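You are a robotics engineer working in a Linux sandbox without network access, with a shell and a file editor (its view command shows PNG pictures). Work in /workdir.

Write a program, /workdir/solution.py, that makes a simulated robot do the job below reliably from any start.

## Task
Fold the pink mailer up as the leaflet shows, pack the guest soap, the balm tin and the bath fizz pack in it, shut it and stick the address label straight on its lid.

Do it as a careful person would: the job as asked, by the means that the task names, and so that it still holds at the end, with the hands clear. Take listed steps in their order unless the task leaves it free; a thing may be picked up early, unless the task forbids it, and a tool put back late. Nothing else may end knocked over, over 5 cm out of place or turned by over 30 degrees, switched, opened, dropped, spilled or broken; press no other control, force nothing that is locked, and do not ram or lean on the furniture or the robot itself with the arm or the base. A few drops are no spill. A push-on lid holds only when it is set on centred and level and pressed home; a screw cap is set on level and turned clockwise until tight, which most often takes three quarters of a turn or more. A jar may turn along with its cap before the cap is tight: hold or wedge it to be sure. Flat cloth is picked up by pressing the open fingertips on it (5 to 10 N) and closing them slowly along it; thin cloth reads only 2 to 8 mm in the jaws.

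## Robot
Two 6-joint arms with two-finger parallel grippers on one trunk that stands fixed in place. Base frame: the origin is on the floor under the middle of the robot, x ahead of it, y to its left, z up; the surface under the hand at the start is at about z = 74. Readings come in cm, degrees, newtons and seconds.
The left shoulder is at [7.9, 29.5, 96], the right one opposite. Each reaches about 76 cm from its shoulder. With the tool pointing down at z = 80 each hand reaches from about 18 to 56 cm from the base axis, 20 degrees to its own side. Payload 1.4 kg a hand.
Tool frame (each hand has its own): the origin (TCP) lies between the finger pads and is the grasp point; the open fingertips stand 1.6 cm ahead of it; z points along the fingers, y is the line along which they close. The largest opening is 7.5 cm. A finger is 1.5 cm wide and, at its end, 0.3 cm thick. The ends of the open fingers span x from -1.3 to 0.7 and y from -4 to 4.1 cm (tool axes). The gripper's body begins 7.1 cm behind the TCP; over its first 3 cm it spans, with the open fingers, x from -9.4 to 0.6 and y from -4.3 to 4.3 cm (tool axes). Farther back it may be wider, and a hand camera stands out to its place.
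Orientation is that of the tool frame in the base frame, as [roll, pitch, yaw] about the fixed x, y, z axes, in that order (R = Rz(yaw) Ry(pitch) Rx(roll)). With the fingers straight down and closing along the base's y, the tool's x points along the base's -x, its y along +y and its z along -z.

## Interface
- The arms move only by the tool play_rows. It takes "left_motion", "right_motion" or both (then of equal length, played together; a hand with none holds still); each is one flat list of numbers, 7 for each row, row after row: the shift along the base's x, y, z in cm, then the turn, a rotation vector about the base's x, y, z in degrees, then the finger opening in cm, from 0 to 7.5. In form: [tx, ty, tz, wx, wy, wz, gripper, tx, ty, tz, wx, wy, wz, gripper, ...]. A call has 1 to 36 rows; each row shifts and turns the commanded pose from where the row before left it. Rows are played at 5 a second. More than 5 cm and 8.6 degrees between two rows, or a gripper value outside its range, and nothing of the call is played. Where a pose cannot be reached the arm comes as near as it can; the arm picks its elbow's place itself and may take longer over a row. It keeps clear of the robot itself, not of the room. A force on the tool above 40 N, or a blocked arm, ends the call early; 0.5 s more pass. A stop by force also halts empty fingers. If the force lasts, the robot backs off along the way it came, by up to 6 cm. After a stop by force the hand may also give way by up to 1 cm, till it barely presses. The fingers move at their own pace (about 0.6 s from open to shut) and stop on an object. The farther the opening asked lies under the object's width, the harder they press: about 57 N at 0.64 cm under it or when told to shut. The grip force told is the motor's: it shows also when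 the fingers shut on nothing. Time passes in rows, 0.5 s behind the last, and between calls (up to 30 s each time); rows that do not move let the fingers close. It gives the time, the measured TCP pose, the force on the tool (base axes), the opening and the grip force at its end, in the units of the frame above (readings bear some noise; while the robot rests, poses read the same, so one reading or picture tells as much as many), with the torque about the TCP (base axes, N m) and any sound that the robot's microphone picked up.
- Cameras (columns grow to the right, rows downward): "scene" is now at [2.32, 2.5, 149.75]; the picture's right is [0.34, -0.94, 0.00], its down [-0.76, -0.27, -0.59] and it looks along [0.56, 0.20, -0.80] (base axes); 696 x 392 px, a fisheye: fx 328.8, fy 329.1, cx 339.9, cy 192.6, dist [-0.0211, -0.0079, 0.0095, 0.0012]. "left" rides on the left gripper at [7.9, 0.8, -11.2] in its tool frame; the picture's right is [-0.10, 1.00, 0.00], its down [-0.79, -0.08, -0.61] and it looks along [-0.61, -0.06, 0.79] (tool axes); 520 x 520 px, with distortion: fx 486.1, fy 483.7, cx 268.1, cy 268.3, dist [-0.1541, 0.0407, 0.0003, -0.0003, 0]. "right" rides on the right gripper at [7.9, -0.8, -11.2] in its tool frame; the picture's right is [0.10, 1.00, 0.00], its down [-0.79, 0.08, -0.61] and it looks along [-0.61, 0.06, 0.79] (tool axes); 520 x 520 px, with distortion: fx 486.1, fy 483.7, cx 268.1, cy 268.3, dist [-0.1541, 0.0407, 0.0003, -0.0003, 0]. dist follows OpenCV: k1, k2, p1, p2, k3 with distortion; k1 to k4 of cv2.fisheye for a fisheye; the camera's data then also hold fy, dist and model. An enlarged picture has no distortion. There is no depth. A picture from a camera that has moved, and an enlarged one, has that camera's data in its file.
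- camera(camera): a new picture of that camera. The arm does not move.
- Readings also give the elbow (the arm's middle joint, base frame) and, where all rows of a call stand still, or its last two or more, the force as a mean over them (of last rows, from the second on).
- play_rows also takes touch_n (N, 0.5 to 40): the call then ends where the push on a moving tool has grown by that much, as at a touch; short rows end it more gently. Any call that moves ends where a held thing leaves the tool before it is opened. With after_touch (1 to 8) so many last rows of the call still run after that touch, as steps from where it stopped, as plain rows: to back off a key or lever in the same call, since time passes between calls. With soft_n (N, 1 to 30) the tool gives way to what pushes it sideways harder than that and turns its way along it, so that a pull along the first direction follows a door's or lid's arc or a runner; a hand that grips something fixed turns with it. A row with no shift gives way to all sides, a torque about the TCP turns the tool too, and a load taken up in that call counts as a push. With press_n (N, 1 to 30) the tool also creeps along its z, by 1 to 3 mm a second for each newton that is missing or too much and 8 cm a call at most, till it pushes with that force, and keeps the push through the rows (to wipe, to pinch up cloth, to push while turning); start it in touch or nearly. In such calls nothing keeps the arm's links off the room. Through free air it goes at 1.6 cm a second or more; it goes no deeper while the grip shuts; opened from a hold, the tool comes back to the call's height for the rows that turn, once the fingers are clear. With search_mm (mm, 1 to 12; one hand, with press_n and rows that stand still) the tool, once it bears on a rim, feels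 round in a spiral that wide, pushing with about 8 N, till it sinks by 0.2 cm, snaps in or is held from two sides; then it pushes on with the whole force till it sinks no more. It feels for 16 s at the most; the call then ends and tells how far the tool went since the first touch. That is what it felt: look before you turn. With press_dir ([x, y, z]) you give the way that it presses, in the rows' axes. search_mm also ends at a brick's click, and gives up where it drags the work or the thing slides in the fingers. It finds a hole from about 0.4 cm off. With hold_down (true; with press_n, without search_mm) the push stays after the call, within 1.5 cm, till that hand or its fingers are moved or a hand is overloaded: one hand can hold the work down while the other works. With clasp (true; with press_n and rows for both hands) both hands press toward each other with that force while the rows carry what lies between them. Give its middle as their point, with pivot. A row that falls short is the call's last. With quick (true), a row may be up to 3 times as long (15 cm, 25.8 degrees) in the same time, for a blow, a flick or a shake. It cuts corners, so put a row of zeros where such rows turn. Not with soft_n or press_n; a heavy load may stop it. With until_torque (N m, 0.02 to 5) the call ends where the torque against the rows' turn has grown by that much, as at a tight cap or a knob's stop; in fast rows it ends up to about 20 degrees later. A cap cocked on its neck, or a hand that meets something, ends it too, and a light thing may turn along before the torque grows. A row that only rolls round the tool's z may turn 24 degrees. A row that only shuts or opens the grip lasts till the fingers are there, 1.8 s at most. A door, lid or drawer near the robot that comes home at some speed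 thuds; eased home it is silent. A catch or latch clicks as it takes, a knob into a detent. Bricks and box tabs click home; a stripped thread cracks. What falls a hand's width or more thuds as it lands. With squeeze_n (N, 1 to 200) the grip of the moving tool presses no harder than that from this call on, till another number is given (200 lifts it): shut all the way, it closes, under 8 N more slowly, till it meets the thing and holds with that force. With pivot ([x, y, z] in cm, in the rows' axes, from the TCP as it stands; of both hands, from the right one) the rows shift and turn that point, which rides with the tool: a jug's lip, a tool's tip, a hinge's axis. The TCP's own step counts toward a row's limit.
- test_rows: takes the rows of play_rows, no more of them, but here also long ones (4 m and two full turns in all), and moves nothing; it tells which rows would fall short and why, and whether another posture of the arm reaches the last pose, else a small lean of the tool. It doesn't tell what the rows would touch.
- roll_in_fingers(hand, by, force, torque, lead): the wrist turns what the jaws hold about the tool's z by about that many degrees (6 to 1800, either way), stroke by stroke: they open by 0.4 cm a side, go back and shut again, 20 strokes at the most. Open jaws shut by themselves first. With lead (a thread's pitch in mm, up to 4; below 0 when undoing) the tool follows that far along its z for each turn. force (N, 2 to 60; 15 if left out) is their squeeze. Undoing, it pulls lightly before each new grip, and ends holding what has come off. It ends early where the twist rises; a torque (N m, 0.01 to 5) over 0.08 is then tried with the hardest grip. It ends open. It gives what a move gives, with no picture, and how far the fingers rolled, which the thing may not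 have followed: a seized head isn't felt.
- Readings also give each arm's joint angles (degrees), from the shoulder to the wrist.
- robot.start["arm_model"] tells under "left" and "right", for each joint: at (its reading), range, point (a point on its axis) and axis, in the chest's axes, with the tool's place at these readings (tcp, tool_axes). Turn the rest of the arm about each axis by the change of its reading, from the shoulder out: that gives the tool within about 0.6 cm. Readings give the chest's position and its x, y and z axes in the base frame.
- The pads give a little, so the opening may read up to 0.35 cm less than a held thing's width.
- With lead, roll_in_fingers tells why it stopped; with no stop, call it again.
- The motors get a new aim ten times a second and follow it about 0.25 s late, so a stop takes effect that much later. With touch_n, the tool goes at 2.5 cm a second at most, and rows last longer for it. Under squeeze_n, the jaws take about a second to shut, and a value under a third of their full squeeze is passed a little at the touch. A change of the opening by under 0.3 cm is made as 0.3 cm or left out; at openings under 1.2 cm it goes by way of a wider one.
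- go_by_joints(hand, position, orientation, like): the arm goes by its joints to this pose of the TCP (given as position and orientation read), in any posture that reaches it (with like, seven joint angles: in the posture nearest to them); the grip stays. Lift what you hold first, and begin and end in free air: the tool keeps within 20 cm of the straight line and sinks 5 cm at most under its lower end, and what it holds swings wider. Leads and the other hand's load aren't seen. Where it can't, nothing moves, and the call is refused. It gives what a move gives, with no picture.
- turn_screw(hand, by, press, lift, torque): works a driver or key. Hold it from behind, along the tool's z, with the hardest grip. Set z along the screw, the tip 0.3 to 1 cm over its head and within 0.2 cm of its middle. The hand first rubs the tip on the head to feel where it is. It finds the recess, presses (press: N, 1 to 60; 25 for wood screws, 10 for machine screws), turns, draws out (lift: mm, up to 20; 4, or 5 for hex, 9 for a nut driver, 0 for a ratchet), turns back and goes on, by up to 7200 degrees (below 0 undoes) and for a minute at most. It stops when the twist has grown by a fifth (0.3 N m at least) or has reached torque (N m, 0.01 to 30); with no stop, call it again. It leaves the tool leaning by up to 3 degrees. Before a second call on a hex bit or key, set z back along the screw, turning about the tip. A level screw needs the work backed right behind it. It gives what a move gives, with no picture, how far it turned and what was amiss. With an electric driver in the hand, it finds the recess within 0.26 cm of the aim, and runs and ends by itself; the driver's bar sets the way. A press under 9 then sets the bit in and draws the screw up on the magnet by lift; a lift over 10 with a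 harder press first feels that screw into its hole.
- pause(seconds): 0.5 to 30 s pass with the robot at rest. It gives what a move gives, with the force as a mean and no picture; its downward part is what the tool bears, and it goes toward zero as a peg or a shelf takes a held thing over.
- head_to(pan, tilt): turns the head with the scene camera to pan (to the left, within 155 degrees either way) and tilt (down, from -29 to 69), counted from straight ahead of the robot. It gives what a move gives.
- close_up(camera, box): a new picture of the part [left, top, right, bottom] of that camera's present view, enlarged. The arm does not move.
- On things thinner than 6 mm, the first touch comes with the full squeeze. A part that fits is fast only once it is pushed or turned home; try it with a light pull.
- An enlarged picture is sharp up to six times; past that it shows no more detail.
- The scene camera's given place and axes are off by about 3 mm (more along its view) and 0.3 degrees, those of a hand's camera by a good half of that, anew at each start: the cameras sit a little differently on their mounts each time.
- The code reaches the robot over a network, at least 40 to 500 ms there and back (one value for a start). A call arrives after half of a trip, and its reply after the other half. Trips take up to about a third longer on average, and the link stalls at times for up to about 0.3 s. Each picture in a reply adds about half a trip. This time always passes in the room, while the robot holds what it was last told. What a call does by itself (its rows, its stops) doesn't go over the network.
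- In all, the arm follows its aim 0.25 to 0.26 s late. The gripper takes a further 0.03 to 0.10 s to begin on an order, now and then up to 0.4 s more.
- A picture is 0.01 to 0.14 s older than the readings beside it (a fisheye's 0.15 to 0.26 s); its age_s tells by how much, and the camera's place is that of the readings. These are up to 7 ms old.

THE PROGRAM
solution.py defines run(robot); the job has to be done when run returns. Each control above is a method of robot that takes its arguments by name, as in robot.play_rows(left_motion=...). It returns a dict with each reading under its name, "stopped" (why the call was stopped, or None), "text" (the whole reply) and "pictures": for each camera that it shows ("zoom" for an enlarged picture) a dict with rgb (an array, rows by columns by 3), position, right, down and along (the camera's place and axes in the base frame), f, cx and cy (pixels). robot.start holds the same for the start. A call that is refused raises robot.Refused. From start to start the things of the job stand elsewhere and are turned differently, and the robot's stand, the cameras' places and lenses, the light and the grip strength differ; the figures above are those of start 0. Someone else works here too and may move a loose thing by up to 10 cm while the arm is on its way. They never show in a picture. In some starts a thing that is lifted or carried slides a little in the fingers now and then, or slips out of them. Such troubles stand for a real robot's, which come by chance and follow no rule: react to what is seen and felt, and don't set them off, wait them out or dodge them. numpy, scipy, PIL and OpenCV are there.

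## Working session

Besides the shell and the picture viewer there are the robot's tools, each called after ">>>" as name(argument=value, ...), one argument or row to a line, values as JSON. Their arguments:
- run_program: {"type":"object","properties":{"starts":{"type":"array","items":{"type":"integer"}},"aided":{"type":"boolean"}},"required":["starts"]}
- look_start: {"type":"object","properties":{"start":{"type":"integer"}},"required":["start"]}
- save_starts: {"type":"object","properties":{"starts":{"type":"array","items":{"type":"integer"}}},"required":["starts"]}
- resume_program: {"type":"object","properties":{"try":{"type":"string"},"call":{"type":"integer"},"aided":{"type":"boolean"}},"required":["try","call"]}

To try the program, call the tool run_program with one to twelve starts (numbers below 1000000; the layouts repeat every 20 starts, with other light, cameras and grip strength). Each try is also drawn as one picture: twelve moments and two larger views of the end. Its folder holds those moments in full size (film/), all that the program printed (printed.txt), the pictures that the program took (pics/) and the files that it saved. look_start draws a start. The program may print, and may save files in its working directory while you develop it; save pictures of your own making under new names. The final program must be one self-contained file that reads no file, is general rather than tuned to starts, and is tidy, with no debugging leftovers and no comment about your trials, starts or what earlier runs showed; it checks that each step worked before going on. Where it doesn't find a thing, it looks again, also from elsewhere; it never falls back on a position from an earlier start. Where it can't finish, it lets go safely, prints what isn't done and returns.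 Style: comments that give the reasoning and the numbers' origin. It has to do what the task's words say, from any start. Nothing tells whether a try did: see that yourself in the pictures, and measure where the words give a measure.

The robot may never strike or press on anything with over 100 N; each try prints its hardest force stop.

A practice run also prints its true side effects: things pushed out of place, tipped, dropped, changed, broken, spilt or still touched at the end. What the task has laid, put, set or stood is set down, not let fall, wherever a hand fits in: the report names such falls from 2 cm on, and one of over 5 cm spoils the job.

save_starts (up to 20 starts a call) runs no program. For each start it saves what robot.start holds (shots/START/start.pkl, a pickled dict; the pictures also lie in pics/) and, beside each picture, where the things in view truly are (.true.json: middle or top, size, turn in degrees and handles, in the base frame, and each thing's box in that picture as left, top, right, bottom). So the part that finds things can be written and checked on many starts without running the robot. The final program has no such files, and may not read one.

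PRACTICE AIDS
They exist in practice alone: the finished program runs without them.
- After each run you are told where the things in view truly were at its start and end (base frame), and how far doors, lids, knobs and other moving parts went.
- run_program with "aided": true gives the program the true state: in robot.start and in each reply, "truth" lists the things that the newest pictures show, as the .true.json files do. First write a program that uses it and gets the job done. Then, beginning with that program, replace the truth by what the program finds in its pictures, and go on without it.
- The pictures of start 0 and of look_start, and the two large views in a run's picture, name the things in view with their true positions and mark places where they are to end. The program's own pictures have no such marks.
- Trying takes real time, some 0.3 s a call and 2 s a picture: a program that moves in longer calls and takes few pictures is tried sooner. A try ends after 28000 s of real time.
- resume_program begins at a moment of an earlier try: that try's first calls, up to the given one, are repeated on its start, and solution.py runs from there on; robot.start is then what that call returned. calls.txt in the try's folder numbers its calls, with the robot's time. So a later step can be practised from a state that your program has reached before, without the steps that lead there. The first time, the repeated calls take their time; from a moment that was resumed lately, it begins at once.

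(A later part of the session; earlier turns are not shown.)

```bash
cd /workdir && ls && cat dev/e_job.py
```

```text
B
L
build.sh
dev
dry.py
mont.py
opt.py
pics
runs
shots
solution.py
start0


PAD = np.array([-0.5, 0, 0.3])


def cosd(deg):
    return np.cos(np.radians(deg))


def sind(deg):
    return np.sin(np.radians(deg))


def jaws(camera, lean=0, roll=0):
    """Tool axes: from fingers straight down with the camera toward that heading, the hand leans to the camera's side
    (the pads keep their planes) and rolls to the left of it (one fingertip rises over the other)."""
    return rot(Z, camera) @ rot(X, -roll) @ rot(Y, lean) @ np.diag([1., -1, -1])


def fingertip(R, toward, width):
    """The lowest corner of the fingertip that lies toward a direction, on its pad."""
    return np.array([-np.clip(4 * R[2, 0], -0.6, 0.6), np.sign(R[:, 1] @ toward) * width / 2, 1.6])


def raised(T, by):
    return pose(p=by * Z) @ T


def crease(length, angle, rest=0.0):
    """The moment (N cm) that holds a crease of that length at an angle."""
    return 0.016 * length * max(0, min(angle - rest, 0.43 * angle + 4.8))


class Job(Rig):
    def __init__(self, robot):
        super().__init__(robot)
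        self.angles = dict.fromkeys(PANELS, 0.0)

    def at(self, p, R, point=TIP):
        return self.box @ tool(p, R, point)

    def land(self, hand, T, width, push):
        """Set the fingertips down at T. They touch first and push after that, or the soft wrist would swing them aside."""
        self.go(hand, TRAVEL, (raised(T, 7), width), BRISK, raised(T, 1.3), SLOW, raised(T, -0.4), width, (T, push))

    def hold(self, hand, u, v, R, force=20, width=OPEN):
        point = fingertip(R, X, 0)
        self.land(hand, self.at((u, v, CARD), R, point), width, Push(-force * Z, point))

    def let_go(self, hand, *path):
        """Take the push off where the hand really is, so that it does not flick the card, and leave."""
        now = self.arm[hand].now
        self.go(hand, (raised(now, 0.3), Push()), BRISK, raised(now, 2), *path)

    def follow(self, hand, path, point, stride=1.5, limit=5.0):
        """Push along a path of (pose, expected force). The wrist yields by about 1 cm for each newton, so the hand goes
        by strides from where it has really got to, and adds force while it lags. Gives the index that it has reached."""
        arm = self.arm[hand]
        spots = np.array([apply(T, point) for T, _ in path])
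        run = np.r_[0, np.cumsum(np.linalg.norm(np.diff(spots, axis=0), axis=1))]
        reached, aimed, extra, last = 0, 0, 0.0, len(path) - 1
        for _ in range(4 + int(1.6 * run[-1] / stride)):
            aimed = max(aimed, min(last, np.searchsorted(run, run[reached] + stride)))
            along = unit(spots[aimed] - spots[min(reached, aimed - 1)])
            T, force = path[aimed]
            self.go(hand, (T, Push(force + extra * along, point)), speed=8, rest=0)
            tip = apply(arm.now, point)
            reached = np.linalg.norm(spots - tip, axis=1).argmin()
            lag = (spots[aimed] - tip) @ along
            if aimed == last and (lag < 0.4 or extra > 2):
                return last
            extra = np.clip(extra + lag, -np.linalg.norm(force), limit)
        return reached

    def drag(self, goal):
        hand = "left" if self.box[1, 3] + goal[1, 3] > 0 else "right"
        arm = self.arm[hand]
        self.hold(hand, -1, 0, jaws(SIDE[hand] * 100, 15), 8, 6)
        grip = inv(arm.now) @ self.box
        for _ in range(3):
            box = arm.now @ grip
            self.go(hand, STEADY, goal @ inv(level(*box[:2, 3], self.table, yaw_of(box))) @ arm.goal)
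        self.box = goal
        self.let_go(hand, raised(arm.now, 8))
        self.park(hand)
        self.look()

    def flick(self, hand, spot, out, R, turns):
        """Crease a flat flap: a fingertip on the table is drawn against the cut edge and takes it up by friction.
        turns gives the angles to reach; its last panel bears the spot."""
        point, panel = fingertip(R, out, 4.2), list(turns)[-1]

        def step(share):
            F = panel_poses({name: share * angle for name, angle in turns.items()})[panel]
            return self.at(apply(F, (*spot, -CARD / 2) - 0.2 * out), R, point), Push((self.box @ F)[:3, :3] @ (share * Z - 5 * out), point)

        T, push = step(0)
        self.land(hand, T, 6.6, Push(-5 * Z, point))
        self.go(hand, (4.2, Push(push.force[:3] - 4 * Z, point)), 4.2, rest=0)
        self.go(hand, Pace(4), push, *map(step, np.linspace(0.12, 1, 8)), rest=2)
        self.go(hand, STEADY, (raised(step(0.85)[0], 1.5), Push()), rest=0)

    def sweep(self, hand, hinge, out, length, span, R, start, end):
        """Fold a creased flap right over: the outer finger's pad raises it by its edge, then the fingertip presses it down."""
        point, width = fingertip(R, out, 2.6), 2.6

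        def T(off, z):
            return self.at(hinge + off * out + z * Z, R, point)

        def step(angle):
            radius, moment = np.interp(angle, (90, 130), (3.3, 4.0)), crease(span, max(angle, 55))
            if angle < 90:
                force = -out * (moment / length + 1.5 * cosd(angle))
                return T(length * cosd(angle), np.clip(length * sind(angle) - 1.3, 0.3, 3.55)), self.box[:3, :3] @ force
            force = (Z * cosd(angle) - out * sind(angle)) * moment / radius
            return T(radius * cosd(angle), CARD + radius * sind(angle)), self.box[:3, :3] @ force

        self.go(hand, TRAVEL, (T(length + 0.9, length + 2), width), STEADY, T(length + 0.9, max(0.3, length * sind(start) - 1.3)),
                *((step(angle)[0], Push(step(angle)[1], point)) for angle in np.linspace(start, 62, 7)), rest=0)
        self.follow(hand, [step(angle) for angle in np.arange(62, end + 1, 2.0)], point, stride=2.5)
        self.let_go(hand, T(0, 9))

    def fold_back_ear(self, hand):
        s, other = SIDE[hand], OTHER[hand]
        R = jaws(180, 4, -8 * s)
        self.hold(other, 2.8, -7 * s, jaws(-90 * s, 36), 20, 0)
        self.flick(hand, (8, s * 13.8), s * Y, R, {hand + " back ear": 70})
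        self.sweep(hand, (8.0, s * 8.48, 0), s * Y, 5.32, 4.85, R, 26, 172)
        self.angles[hand + " back ear"] = 92
        self.let_go(other, self.at((1.5, -9 * s, 9), jaws(-100 * s, 25)))
        self.park(*HANDS)
        self.look()

    def ear_pose(self, box, wall, ear=90):
        return box @ panel_poses({"back": wall, "left back ear": ear})["left back ear"]

    def stroke(self, place, stay=False):
        """The left hand takes the upright left back ear and turns the back wall up with it, as far as the hand can lean."""
        start, wall = self.box, self.angles["back"]
        lean = max(-12, wall - 48) if stay else -12
        spot = apply(self.ear_pose(np.eye(4), wall), (min(8.7, 7.4 + wall / 25), 12.4, 0))
        T = [self.at(spot, jaws(180, max(lean, least)), PAD) for least in (0, -4, -90)]
        self.go("left", TRAVEL, (raised(T[0], 4.5), 3.5), STEADY, raised(T[1], 2), T[2], rest=2)
        self.go("left", 0, 0)
        grip = inv(self.ear_pose(start, wall)) @ self.arm["left"].now

        def carried(angle, height):
            gained = 21 * (cosd(wall) - cosd(angle)) / max(1, place[0, 3] - start[0, 3])
            return raised(self.ear_pose(blend(start, place, np.clip(gained, 0, 1)), angle) @ grip, height)

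        top = min(wall + 50 - lean, 88)
        self.go("left", STEADY, *(carried(angle, 1.0) for angle in np.linspace(wall + 5, top, 6)))
        if stay:
            self.box, self.angles["back"] = place, 92
            self.go("left", STEADY, raised(self.ear_pose(place, 90) @ grip, 0.5), (self.ear_pose(place, 93) @ grip, Push(-15 * Z, PAD)))
        else:
            self.angles["back"] = rest = 0.54 * top - 9
            if rest > 33:
                start = place
            self.go("left", STEADY, *(carried(angle, 0.5) for angle in np.linspace(top, rest, 4)))
            self.box = self.arm["left"].goal @ inv(self.ear_pose(pose(p=0.5 * Z), rest) @ grip)
            self.go("left", 3.5, raised(self.arm["left"].goal, 3))
        self.look()

    def crease_back(self, x=41):
        for _ in range(4):
            if self.angles["back"] < 33:
                self.stroke(level(float(x), 0, self.table, 0))

    def hold_base(self, hand):
        s = SIDE[hand]
        self.hold(hand, 1.5, 3.3 * s, jaws(130 * s, 38, -12 * s), 24, 0)

    def fold_front(self):
        self.hold_base("left")
        self.go("right", TRAVEL, self.at((-11, -15, 9), jaws(-90, 25, -8)))
        self.flick("right", (-11.05, -3), -X, jaws(-90, 24, -14), {"front": 70})
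        self.sweep("right", (-5.65, -6.5, 0), -X, 5.4, 17.2, jaws(-92, 35, -9), 26, 164)
        self.angles["front"] = 88
        self.look()

    def fold_front_ear(self, hand):
        s = SIDE[hand]
        hinge, first, last = np.array([-5.65, s * 8.48, 1.8]), pose(jaws(110 * s, 10, -5 * s)), pose(jaws(90 * s, 36))

        def step(angle):
            spoke, across = np.array([sind(angle), s * cosd(angle), 0]), np.array([cosd(angle), -s * sind(angle), 0])
            R = blend(first, last, np.clip(angle / 150, 0, 1))[:3, :3]
            return self.at(hinge + 3.4 * spoke - 0.7 * across, R), self.box[:3, :3] @ across * crease(4.85, angle) / 3

        self.go(hand, TRAVEL, (raised(step(-20)[0], 6), 0), STEADY, *(step(angle)[0] for angle in range(-20, 41, 20)), rest=0)
        self.follow(hand, [step(angle) for angle in np.arange(40, 186, 3.0)], TIP, stride=2.5)
        self.angles[hand + " front ear"] = 92
        self.go(hand, (step(170)[0], Push()), *(step(angle)[0] for angle in (140, 110, 70)), BRISK, raised(step(70)[0], 7))
        self.look()

    def crease_side(self, hand):
        s = SIDE[hand]
        self.flick(hand, (0, s * 20.02), s * Y, jaws(180, 4 if self.angles["back"] < 60 else 30, -7 * s), {hand + " outer": 20, hand + " top": 34, hand + " inner": 34})
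        self.angles.update({hand + " outer": 2, hand + " top": 14, hand + " inner": 14})
        self.park(hand)
        self.look()

    def stand_back(self, x=41):
        arm, nearer = self.arm["left"], pose(p=min(0, 36 - self.box[0, 3]) * X)
        self.box = nearer @ self.box
        self.go("left", Push(-8 * Z), nearer @ arm.goal)
        self.let_go("left", raised(arm.now, 9))
        self.look()
        self.stroke(level(float(x), 0, self.table, 0), stay=True)

    def roll_side(self, hand):
        s = SIDE[hand]
        _, edge, height = apply(panel_poses(self.angles)[hand + " inner"], (0, s * 20.02, 0)) * (1, s, 1)

        def step(out, z, roll, width, inward=0, up=0):
            R = jaws(180, 35, -s * roll)
            point = fingertip(R, -s * Y, width)
            return self.at((-0.3, s * out, z), R, point), width, Push(self.box[:3, :3] @ (0, -s * inward, up), point)

        low = max(0.7, height - 2.2)
        self.go(hand, TRAVEL, step(edge + 2, height + 3, 22, 0), STEADY, step(edge + 1.5, low, 22, 0), step(edge, low + 0.3, 26, 0, 1))
        for w in ((17.6, 3.8, 32, 0, 1), (13.9, 6.9, 38, 2, 1), (11.4, 7.8, 38, 4.2, 1), (9.25, 7.8, 38, 4.2, 1), (6.9, 7.1, 38, 4.2, 1.5),
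                  (5.6, 6.1, 35, 4.2, 2, -1), (5.8, 4.5, 20, 3.5, 2, -1.5), (6.2, 2.9, 8, 2.8, 1, -2), (6.5, 2.0, 0, 2.5, 0, -2), (8.5, 2, 0, 0, 0, -3)):
            self.go(hand, step(*w), rest=0)
            self.call("camera", camera=OTHER[hand])  #dev
        self.go(hand, 0, 0)
        self.angles.update({hand + " outer": 90, hand + " top": 90, hand + " inner": 90})
        self.look()
```

```bash
cd /workdir && cat dev/d_move.py
```

```text
TIP = np.array([0, 0, 1.6])
OPEN = 7.5
STIFFNESS = np.radians([80, 80, 80, 10, 10, 10])


class Push:
    def __init__(self, force=(0, 0, 0), point=TIP):
        self.force = np.r_[force, np.subtract(point, TIP)]


class Pace:
    def __init__(self, speed, swing=False):
        self.speed, self.swing = speed, swing


TRAVEL, BRISK, STEADY, SLOW = Pace(22, swing=True), Pace(12), Pace(6), Pace(3)


class Failed(Exception):
    pass


def tool(p, R, point=TIP):
    """The TCP pose that puts a point of the tool at p."""
    return pose(R, np.asarray(p, float) - R @ point)


def sag(q):
    upper, fore, hand = np.radians([90 - q[1], q[1] + q[2] - 90 - FORE_BEND, q[1] + q[2] + q[3] - 90])
    wrist = 1.5 * np.cos(hand)
    elbow = wrist + 4.8 * np.cos(fore)
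    return np.array([0, elbow + 8.2 * np.cos(upper), elbow, wrist, 0, 0])


class Arm:
    def __init__(self, hand, reply):
        self.hand = hand
        self.sent = read_pose(hand, reply)
        self.q = ik(hand, self.sent)[0]
        self.grip = OPEN
        self.offset, self.give, self.mount = np.zeros(6), np.zeros(6), np.eye(4)
        self.way = np.zeros(6)
        self.friction = np.array([0.35, 1.5, 1.0, 1.0, 0.9, 0.65])
        self.bias = np.array([0, -0.3, 0.1, -0.2, 0, 0])
        self.lash = np.full(6, 0.15)
        self.push = Push().force
        self.note(reply)

    def note(self, reply):
        self.read = read_pose(self.hand, reply)
        self.q_read = ik(self.hand, self.read)[0]
        self.width, self.joints = reply[self.hand + "_width"], list(reply[self.hand + "_joint angles"])

    def error(self, q):
        return self.offset + self.give * sag(q) - self.lash * self.way

    @property
    def goal(self):
        return fk(self.hand, self.q)

    @property
    def now(self):
        return fk(self.hand, self.q_read + self.error(self.q_read))

    def load(self):
        """The force that the fingertip exerts, from how far the joints lag behind their aim."""
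        lag = ik(self.hand, self.sent)[0] - self.q_read - self.bias - self.friction * self.way
        J = jacobian(self.hand, self.q_read, TIP + self.push[3:])[:3].T
        return np.linalg.lstsq(J / (STIFFNESS * self.friction)[:, None], lag / self.friction, rcond=None)[0]

    def command(self, q):
        self.way = 0.5 * self.way if self.push[2] < -5 and np.allclose(q, self.q) else np.clip(self.way + (q - self.q) / 0.15, -1, 1)
        spring = jacobian(self.hand, q, TIP + self.push[3:])[:3].T @ self.push[:3] / STIFFNESS
        self.q = q
        aimed = np.clip(q - self.error(q) + self.bias + self.friction * self.way + spring, LOW + 0.3, HIGH - 0.3)
        return fk(self.hand, aimed)


class Rig:
    def __init__(self, robot):
        self.robot = robot
        self.arm = {hand: Arm(hand, robot.start) for hand in HANDS}
        self.table = 74.0
        self.scene_mount = np.eye(4)
        self.heard = []

    def call(self, name, **arguments):
        reply = getattr(self.robot, name)(**arguments)
        if "left_position" in reply:
            for arm in self.arm.values():
                arm.note(reply)
        return reply

    def sampled(self, hand, path, speed, swing):
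        """Joint angles, opening and push, one for each row, along a path. Its items are poses, openings, pushes
        and paces; those in one tuple are reached together."""
        arm = self.arm[hand]
        q, grip, push, out = arm.q, arm.grip, arm.push, []
        for item in path:
            end, width, force, n = q, grip, push, 0
            for goal in item if isinstance(item, tuple) else [item]:
                if isinstance(goal, Pace):
                    speed, swing = goal.speed, goal.swing
                elif isinstance(goal, Push):
                    force = goal.force
                    n = max(n, 1, np.linalg.norm((force - push)[:3]) / 6)
                elif np.isscalar(goal):
                    width, n = goal, max(n, 1)
                else:
                    end, margin = ik(hand, goal)
                    if margin < 0:
                        raise Failed(f"the {hand} hand cannot reach {goal[:3, 3].round(1)} {end.round()}")
            a, b = fk(hand, q) @ pose(p=TIP), fk(hand, end) @ pose(p=TIP)
            n = int(np.ceil(max(n, np.linalg.norm(b[:3, 3] - a[:3, 3]) / speed * 5, abs(end - q).max() / min(7, speed * 1.2)) - 1e-6))
            for t in np.arange(1, n + 1) / max(n, 1):
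                step = q + t * (end - q)
                T = blend(a, b, t)
                if swing:
                    T[:3, :3] = fk(hand, step)[:3, :3]
                straight, margin = ik(hand, T @ pose(p=-TIP))
                usable = end is not q and margin > 0 and abs(straight - step).max() < 45
                out.append((straight if usable else step, grip + t * (width - grip), push + t * (force - push)))
            q, grip, push = end, width, force
        return out

    def move(self, paths, speed=6.0, swing=False, rest=1, **options):
        """Play paths ({hand: poses and openings}) together; speed is that of the fingertips in cm/s."""
        steps = {hand: self.sampled(hand, path, speed, swing) for hand, path in paths.items()}
        rows = []
        for k in range(max(map(len, steps.values())) + rest):
            aims = {}
            for hand, step in steps.items():
                arm = self.arm[hand]
                q, arm.grip, arm.push = step[min(k, len(step) - 1)]
                aims[hand] = rows[-1][hand][0] if rows else arm.sent, arm.command(q)
            self.dev_check(aims)  #dev
            parts = 1 + int(max((np.linalg.norm(between(a, b).reshape(2, 3), axis=1) / (4.9, 8.5)).max() for a, b in aims.values()))
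            rows += [{hand: (blend(a, b, (n + 1) / parts), self.arm[hand].grip) for hand, (a, b) in aims.items()} for n in range(parts)]
        self.play(rows, **options)

    def play(self, rows, **options):
        """Send rows ({hand: (commanded pose, opening)}). A call that ends early leaves the commanded pose unknown, so it is set anew."""
        while rows:
            count = -(-len(rows) // -(-len(rows) // 36))
            motions = {hand + "_motion": [] for hand in rows[0]}
            for row in rows[:count]:
                for hand, (T, width) in row.items():
                    motions[hand + "_motion"] += [*between(self.arm[hand].sent, T).tolist(), float(width)]
                    self.arm[hand].sent = T
            reply = self.call("play_rows", **motions, **options)
            short = re.search(r"\(row (\d+): ([^;]*); short by ([\d.]+) cm", reply["text"])
            if short and not reply["stopped"] and "meet" not in short[2] and float(short[3]) < 0.3:
                count = int(short[1])
                for hand, (T, _) in rows[count - 1].items():
                    self.command_anew(hand, T)
            elif reply["stopped"] or "out of reach" in reply["text"]:
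                for hand, arm in self.arm.items():
                    self.command_anew(hand, arm.read)
                    arm.q, arm.way, arm.push = arm.q_read + arm.error(arm.q_read), np.zeros(6), Push().force
                raise Failed("a move ended early: " + str(reply["stopped"] or short and short[2]))
            rows = rows[count:]

    def command_anew(self, hand, T):
        arm = self.arm[hand]
        arm.sent = T
        try:
            self.call("go_by_joints", hand=hand, position=T[:3, 3].tolist(), like=arm.joints,
                      orientation=Rot.from_matrix(T[:3, :3]).as_euler("xyz", degrees=True).tolist())
        except self.robot.Refused:
            arm.sent = arm.read

    def go(self, hand, *path, **how):
        self.move({hand: path}, **how)

    def zoom(self, middle, radius):
        """An enlarged scene picture of a ball of that radius."""
        spokes = np.array([self.scene.T[:3, k] * s for k in (0, 1) for s in (1, -1)])
        px = self.scene.project(np.asarray(middle) + radius * spokes)
        size = np.array(self.scene.rgb.shape[1::-1])
        box = np.r_[np.clip(px.min(0), 0, size - 20), np.clip(px.max(0), 20, size)]
        view = View(self.call("close_up", camera="scene", box=[int(b) for b in box])["pictures"]["zoom"])
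        view.T = view.T @ self.scene_mount
        return view

    def overview(self, pan=0, tilt=58):
        self.call("head_to", pan=pan, tilt=tilt)
        self.call("pause", seconds=0.5)
        self.scene = View(self.call("camera", camera="scene")["pictures"]["scene"])
        self.scene.T = self.scene.T @ self.scene_mount
        return self.scene

    def hand_view(self, hand):
        arm = self.arm[hand]
        view = View(self.call("camera", camera=hand)["pictures"][hand])
        view.on_tool = inv(arm.read) @ view.T
        view.T = arm.now @ view.on_tool @ arm.mount
        return view

    def park(self, *hands):
        self.move({hand: [pose(aim(SIDE[hand] * 40, 0), (25, SIDE[hand] * 46, 98))] for hand in hands}, speed=20, swing=True)

    def calibrate(self):
        self.park(*HANDS)
        for pan, tilt in ((0, 58), (15, 50), (-15, 50), (0, 66)):
            blank = search_blank(self.overview(pan, tilt), self.table)
            if blank is not None:
                break
        else:
            raise Failed("the mailer was not found")
        view = self.zoom(apply(blank, (6, 0, 0)), 24)
        above = Sighting(view, inv(view.T) @ blank, (25, 12, 6, 4, 3))
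        sights = []
        for hand, arm in self.arm.items():
            s, lags = SIDE[hand], []
            middle = apply(blank, (3, 0, 0))
            bearing = np.degrees(np.arctan2(middle[1] - 30 * s, middle[0] - 6))
            for turn, tilt, roll, distance in ((0, 20, 85, 32), (-50, 35, 100, 26), (-30, 12, 20, 31), (0, 5, -10, 26), (40, 30, -110, 31), (-40, 30, -50, 27)):
                R = aim(bearing + s * turn, tilt, s * roll)
                T = tool(middle, R, np.array([7.9, 0, -11.2]) + distance * np.array([-0.61, 0, 0.79]))
                T[2, 3] = max(T[2, 3], self.table + 11)
                T[0, 3] = max(T[0, 3], 33)
                while ik(hand, T)[1] < 6 and ik(hand, T)[0][2] < 70:
                    T[:3, 3] -= rot(Z, bearing) @ X
                if ik(hand, T)[1] < 3:
                    continue
                self.go(hand, T, speed=20, swing=True, rest=3)
                view = self.hand_view(hand)
                sight = Sighting(view, inv(view.T) @ blank, (60, 40, 25, 15, 8, 5, 4))
                lags.append((arm.way, ik(hand, arm.sent)[0] - arm.q_read))
                print(hand, sight.good, len(sight.points), arm.q.round())  #dev
                if sight.good:
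                    sights.append((hand, arm.q_read, arm.way, view.on_tool, sight))
                    blank = self.adjust(blank, above, sights)
            way, lag = np.array(lags).transpose(1, 2, 0)
            for j in range(6):
                A = np.r_[np.c_[np.ones(way.shape[1]), way[j]], np.eye(2)]
                arm.bias[j], arm.friction[j] = np.linalg.lstsq(A, np.r_[lag[j], arm.bias[j], arm.friction[j]], rcond=None)[0]
            self.park(hand)
        self.box = blank

    def adjust(self, blank, above, sights):
        def weights(sight, floor):
            return np.linalg.cholesky(np.linalg.inv(4 * np.linalg.inv(sight.information) + np.diag(np.square(floor)))).T

        def apart(A, B):
            D = inv(A) @ B
            return np.r_[D[:3, 3], rotvec(D[:3, :3])]

        own = {"left": slice(10, 28), "right": slice(28, 46)}
        per_arm = [1, 1, 1.5, 2, 2, 4] + [0.15, 0.15, 0.2, 0.2, 0.2, 0.2] + [1e-3, 0.04, 0.08, 0.4, 1e-3, 1e-3]
        spread = np.array([3, 3, 0.15, 5] + [0.3, 0.3, 0.5, 0.3, 0.3, 0.3] + 2 * per_arm)
        W = [weights(s[-1], [0.1] * 3 + [0.2] * 3) for s in sights]
        W_above = weights(above, [0.01] * 6)

        def placed(x):
            return level(blank[0, 3] + x[0], blank[1, 3] + x[1], 74 + x[2], yaw_of(blank) + x[3])

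        def misfit(x):
            B = placed(x)
            out = [x / spread, W_above @ apart(above.blank, inv(above.view.T @ nudge(x[4:10])) @ B)]
            for (hand, q, way, on_tool, sight), w in zip(sights, W):
                y = x[own[hand]]
                camera = fk(hand, q + y[:6] + y[12:] * sag(q) - self.arm[hand].lash * way) @ on_tool @ nudge(y[6:12])
                out.append(w @ apart(sight.blank, inv(camera) @ B))
            return np.concatenate(out)

        fit = least_squares(misfit, np.zeros(46), x_scale=spread, loss="soft_l1", f_scale=2, ftol=1e-4)
        x = fit.x
        for hand, arm in self.arm.items():
            y = x[own[hand]]
            arm.offset, arm.mount, arm.give = y[:6], nudge(y[6:12]), y[12:]
        self.table, self.scene_mount = 74 + x[2], nudge(x[4:10])
        self.dev_fit = x, fit.fun[46:].std()  #dev
        return placed(x)
```

```bash
cd /workdir && cat dev/a_kin.py dev/b_model.py dev/b_shape.py
```

```text
import re

import numpy as np
import cv2
from scipy.spatial.transform import Rotation as Rot
from scipy.optimize import least_squares

HANDS = ("left", "right")
SIDE = {"left": 1, "right": -1}
OTHER = {"left": "right", "right": "left"}
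X, Y, Z = np.eye(3)


def unit(v):
    v = np.asarray(v, float)
    return v / np.linalg.norm(v)


def rot(axis, deg):
    return cv2.Rodrigues(unit(axis) * np.radians(deg))[0]


def rotvec(R):
    """Rotation vector of R in degrees."""
    return Rot.from_matrix(R).as_rotvec(degrees=True)


def from_rotvec(w):
    return cv2.Rodrigues(np.radians(np.asarray(w, float)))[0]


def pose(R=None, p=(0, 0, 0)):
    T = np.eye(4)
    if R is not None:
        T[:3, :3] = R
    T[:3, 3] = p
    return T


def inv(T):
    return pose(T[:3, :3].T, -T[:3, :3].T @ T[:3, 3])


def apply(T, pts):
    return np.asarray(pts, float) @ T[:3, :3].T + T[:3, 3]


def about(point, axis, deg):
    R = rot(axis, deg)
    return pose(R, np.asarray(point) - R @ point)


UPPER, FORE, FORE_BEND, WRIST = 26.4, np.hypot(24.5, 6.0), np.degrees(np.arctan2(6.0, 24.5)), 7.4
TOOL_HOME = np.array([[0., 0, 1], [0, 1, 0], [-1, 0, 0]])
TCP_FROM_WRIST = np.array([4.4, 0, 16.63])
LOW = np.array([-140., -88, 2, -88, -88, -118])
HIGH = np.array([140., 118, 175, 88, 88, 118])


def links(hand, q):
    """Frames at the shoulder, elbow, wrist pitch, wrist centre and TCP."""
    T1 = pose(rot(Z, q[0]), (6, 30 * SIDE[hand], 96)) @ pose(rot(Y, q[1]), (2, 0, 0))
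    T2 = T1 @ pose(rot(Y, q[2] - 90), (0, 0, UPPER))
    T3 = T2 @ pose(rot(Y, q[3]), (24.5, 0, 6))
    T4 = T3 @ pose(rot(Z, q[4]) @ rot(X, q[5]) @ TOOL_HOME, (WRIST, 0, 0))
    return T1, T2, T3, T4, T4 @ pose(p=TCP_FROM_WRIST)


def fk(hand, q):
    return links(hand, q)[-1]


def ik(hand, T):
    """Joint angles for a TCP pose and the margin (degrees) to the nearest limit; below 0 it is out of reach."""
    R = T[:3, :3]
    w = T[:3, 3] - R @ TCP_FROM_WRIST - (6, 30 * SIDE[hand], 96)
    q1 = np.degrees(np.arctan2(w[1], w[0]))
    M = rot(Z, -q1) @ R @ TOOL_HOME.T
    pitch = np.arctan2(-M[2, 0], M[0, 0])
    if pitch < -np.pi / 2:
        pitch += 2 * np.pi
    q5 = np.degrees(np.arcsin(np.clip(M[1, 0], -1, 1)))
    q6 = np.degrees(np.arctan2(-M[1, 2], M[1, 1]))
    r, h = np.hypot(w[0], w[1]) - 2 - WRIST * np.cos(pitch), w[2] + WRIST * np.sin(pitch)
    d = np.hypot(r, h)
    bend = np.degrees(np.arccos(np.clip((d * d - UPPER ** 2 - FORE ** 2) / (2 * UPPER * FORE), -1, 1)))
    q2 = np.degrees(np.arctan2(r, h) - np.arccos(np.clip((d * d + UPPER ** 2 - FORE ** 2) / (2 * UPPER * d), -1, 1)))
    q3 = bend + FORE_BEND
    q = np.array([q1, q2, q3, np.degrees(pitch) - q2 - q3 + 90, q5, q6])
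    return q, min((q - LOW).min(), (HIGH - q).min(), 5 * (UPPER + FORE - 0.5 - d))


def read_joints(hand, reply):
    a, s = reply[hand + "_joint angles"], SIDE[hand]
    return np.array([-s * a[0], a[1], a[3], a[4], s * (a[5] - 90), -s * a[6]])


def read_pose(hand, reply):
    return pose(Rot.from_euler("xyz", reply[hand + "_orientation"], degrees=True).as_matrix(), reply[hand + "_position"])


def between(A, B):
    """The shift and the turn, in the base's axes, that lead from A to B."""
    return np.r_[B[:3, 3] - A[:3, 3], rotvec(B[:3, :3] @ A[:3, :3].T)]


def blend(A, B, t):
    return pose(from_rotvec(t * rotvec(B[:3, :3] @ A[:3, :3].T)) @ A[:3, :3], (1 - t) * A[:3, 3] + t * B[:3, 3])


def aim(heading, tilt, roll=0):
    """Tool axes: the fingers point down, leaning by tilt toward heading; at roll 0 the camera is on the near side."""
    return rot(Z, heading) @ rot(Y, -tilt) @ rot(Z, roll) @ np.diag([-1., 1, -1])


def jacobian(hand, q, point):
    """Shift (m) of a point of the tool and the tool's turn, for each radian of each joint."""
    T1, T2, T3, T4, T = links(hand, q)
    axes = [Z, T1[:3, 1], T2[:3, 1], T3[:3, 1], T3[:3, 2], T4[:3, 2]]
    origins = [np.array([6, 30 * SIDE[hand], 96])] + [F[:3, 3] for F in (T1, T2, T3, T4, T4)]
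    return np.array([np.r_[np.cross(a, apply(T, point) - o) / 100, a] for a, o in zip(axes, origins)]).T


CARD = 0.26


def _mirrored(half):
    return half + [(u, -v) for u, v in reversed(half)]


def _panels():
    notch = [(-11.05 + 1.1 * np.cos(a), 1.1 * np.sin(a)) for a in np.radians([90, 65, 40, 15])]
    ear = [(5.95, 8.48), (5.95, 13.45), (6.3, 13.8), (9.2, 13.8), (10.6, 11.4), (10.8, 8.48)]
    P = {
        "base": (None, (0, 0), None, _mirrored([(5.65, 8.83), (-5.65, 8.83)])),
        "front": ("base", (-5.65, 0), Y, _mirrored([(-5.65, 8.6), (-11.05, 8.6)] + notch)),
        "back": ("base", (5.65, 0), -Y, _mirrored([(5.65, 8.6), (11.0, 8.6)])),
        "lid": ("back", (10.96, 0), -Y, _mirrored([(10.96, 7.83), (22.1, 7.83)])),
        "tuck": ("lid", (21.96, 0), -Y, _mirrored([(21.96, 7.35), (24.9, 7.35), (25.9, 7.05), (26.65, 6.3), (26.95, 5.3)])),
    }
    for hand, s in SIDE.items():
        def side(points, su=1):
            return [(su * u, s * v) for u, v in points]
        P[hand + " outer"] = ("base", (0, s * 8.83), s * X, side([(5.78, 8.83), (5.78, 14.24), (-5.78, 14.24), (-5.78, 8.83)]))
        P[hand + " top"] = (hand + " outer", (0, s * 14.12), s * X, side([(5.38, 14.12), (5.38, 14.82), (-5.38, 14.82), (-5.38, 14.12)]))
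        P[hand + " inner"] = (hand + " top", (0, s * 14.82), s * X, side([(5.38, 14.82), (5.15, 20.02), (-5.15, 20.02), (-5.38, 14.82)]))
        P[hand + " front ear"] = ("front", (0, s * 8.48), s * X, side(ear, -1))
        P[hand + " back ear"] = ("back", (0, s * 8.48), s * X, side(ear))
        P[hand + " wing"] = ("lid", (0, s * 7.7), s * X, side(
            [(11.25, 7.7), (11.45, 8.7), (12.3, 9.85), (13.9, 11.1), (16.0, 12.2), (19.95, 12.2), (21.45, 7.7)]))
    return P


PANELS = _panels()


def panel_poses(angles):
    out = {}
    for name, (parent, pivot, axis, _) in PANELS.items():
        out[name] = pose(p=(0, 0, CARD / 2)) if parent is None else out[parent] @ about((*pivot, 0), axis, angles.get(name, 0))
    return out


class View:
    def __init__(self, pic):
        self.rgb = np.asarray(pic["rgb"], np.float32)
        axes = np.c_[pic["right"], pic["down"], pic["along"]]
        self.T = pose(Rot.from_matrix(axes).as_matrix(), pic["position"])
        self.f, self.c = np.array([pic["f"], pic.get("fy", pic["f"])]), np.array([pic["cx"], pic["cy"]])
        self.model, self.k = pic.get("model"), pic.get("dist")

    def pixels(self, cam):
        """Pixels of points given in the camera's own frame."""
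        xy = cam[..., :2] / np.maximum(cam[..., 2:], 1e-3)
        r2 = (xy ** 2).sum(-1, keepdims=True) + 1e-12
        if self.model == "fisheye":
            t = np.arctan(np.sqrt(r2))
            xy = xy * t * np.polyval([*self.k[3::-1], 1], t * t) / np.sqrt(r2)
        elif self.model:
            r2 = np.minimum(r2, 1.5)
            xy = xy * (1 + self.k[0] * r2 + self.k[1] * r2 ** 2 + self.k[4] * r2 ** 3)
        return xy * self.f + self.c

    def project(self, pts):
        return self.pixels(apply(inv(self.T), pts))

    def inside(self, px, margin=2):
        h, w = self.rgb.shape[:2]
        return (px[..., 0] >= margin) & (px[..., 0] < w - 1 - margin) & (px[..., 1] >= margin) & (px[..., 1] < h - 1 - margin)

    def sample(self, px, image=None):
        px = np.asarray(px, np.float32)
        return cv2.remap(self.rgb if image is None else image, px[..., 0], px[..., 1], cv2.INTER_LINEAR)


def block(xs, ys, zs):
    return np.array([(x, y, z) for x in xs for y in ys for z in zs], float)


def drum(a, b, radius):
    axis = unit(np.subtract(b, a))
    spoke = radius * unit(np.cross(axis, (0.1, 0.2, 0.3)))
    return np.array([end + rot(axis, deg) @ spoke for end in np.array([a, b]) for deg in range(0, 360, 45)])


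FINGER = [np.r_[block((-0.6, 0.6), (0, 0.3), [1.6]), block((-2.9, 0.6), (0, 0.7), [-0.9])],
          np.r_[block((-2.9, 0.6), (0, 0.7), [-0.9]), block((-6.3, 0.6), (0, 2.3), [-4.5])],
          np.r_[block((-6.3, 0.6), (0, 2.3), [-4.5]), block((-10.3, 0.6), (0, 2.3), (-5.8, -8.2))]]
PALM = [block((-10.2, 0.6), (-4.4, 4.4), (-7.1, -9.3)), block((-10, -7), (-1.5, 1.5), (-9, -12)), drum((-4.4, 0, -9.3), (-4.4, 0, -19), 3.2),
        block((7.3, 10.2), (-2, 2), (-10.6, -13.8)), drum((8.5, 0, -13), (-1.5, 0, -12), 0.8)]
WRIST_PARTS = [block((4.4, 10.4), (-3, 3), (3, 9.0)), drum((0, -3.6, 0), (0, 3.6, 0), 3.6), block((0, 7.4), (-2.5, 2.5), (0, 6))]
FOREARM = [drum((4, 0, 6), (24.5, 0, 6), 3.2), block((-4, 8), (-4, 4), (-4, 9))]


def arm_parts(hand, q, width):
    """The arm as convex bodies (their corners in the base frame): the two fingertips first."""
    _, elbow, pitch, _, tcp = links(hand, q)
    fingers = [(part + (0, width / 2, 0)) * (1, s, 1) for part in FINGER for s in (1, -1)]
    return [apply(T, part) for T, parts in ((tcp, fingers + PALM), (pitch, WRIST_PARTS), (elbow, FOREARM)) for part in parts]


def _directions(n=700):
    z, turn = np.linspace(-1, 1, n), np.arange(n) * np.pi * (3 - np.sqrt(5))
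    return np.r_[np.c_[np.sqrt(1 - z * z) * np.cos(turn), np.sqrt(1 - z * z) * np.sin(turn), z], np.eye(3), -np.eye(3)].T


DIRECTIONS = _directions()


def gaps(these, those):
    """The least gap between each pair of convex bodies: the widest slab that fits between them."""
    high = np.array([(body @ DIRECTIONS).max(0) for body in these], np.float32)
    low = np.array([(body @ DIRECTIONS).min(0) for body in those], np.float32)
    return (low - high[:, None]).max(-1)


def panel_bodies(box, angles):
    return {name: apply(box @ T, [(u, v, z) for u, v in PANELS[name][3] for z in (-CARD / 2, CARD / 2)]) for name, T in panel_poses(angles).items()}


TRUNK = block((-10, 15.5), (-36, 36), (60, 85))
```

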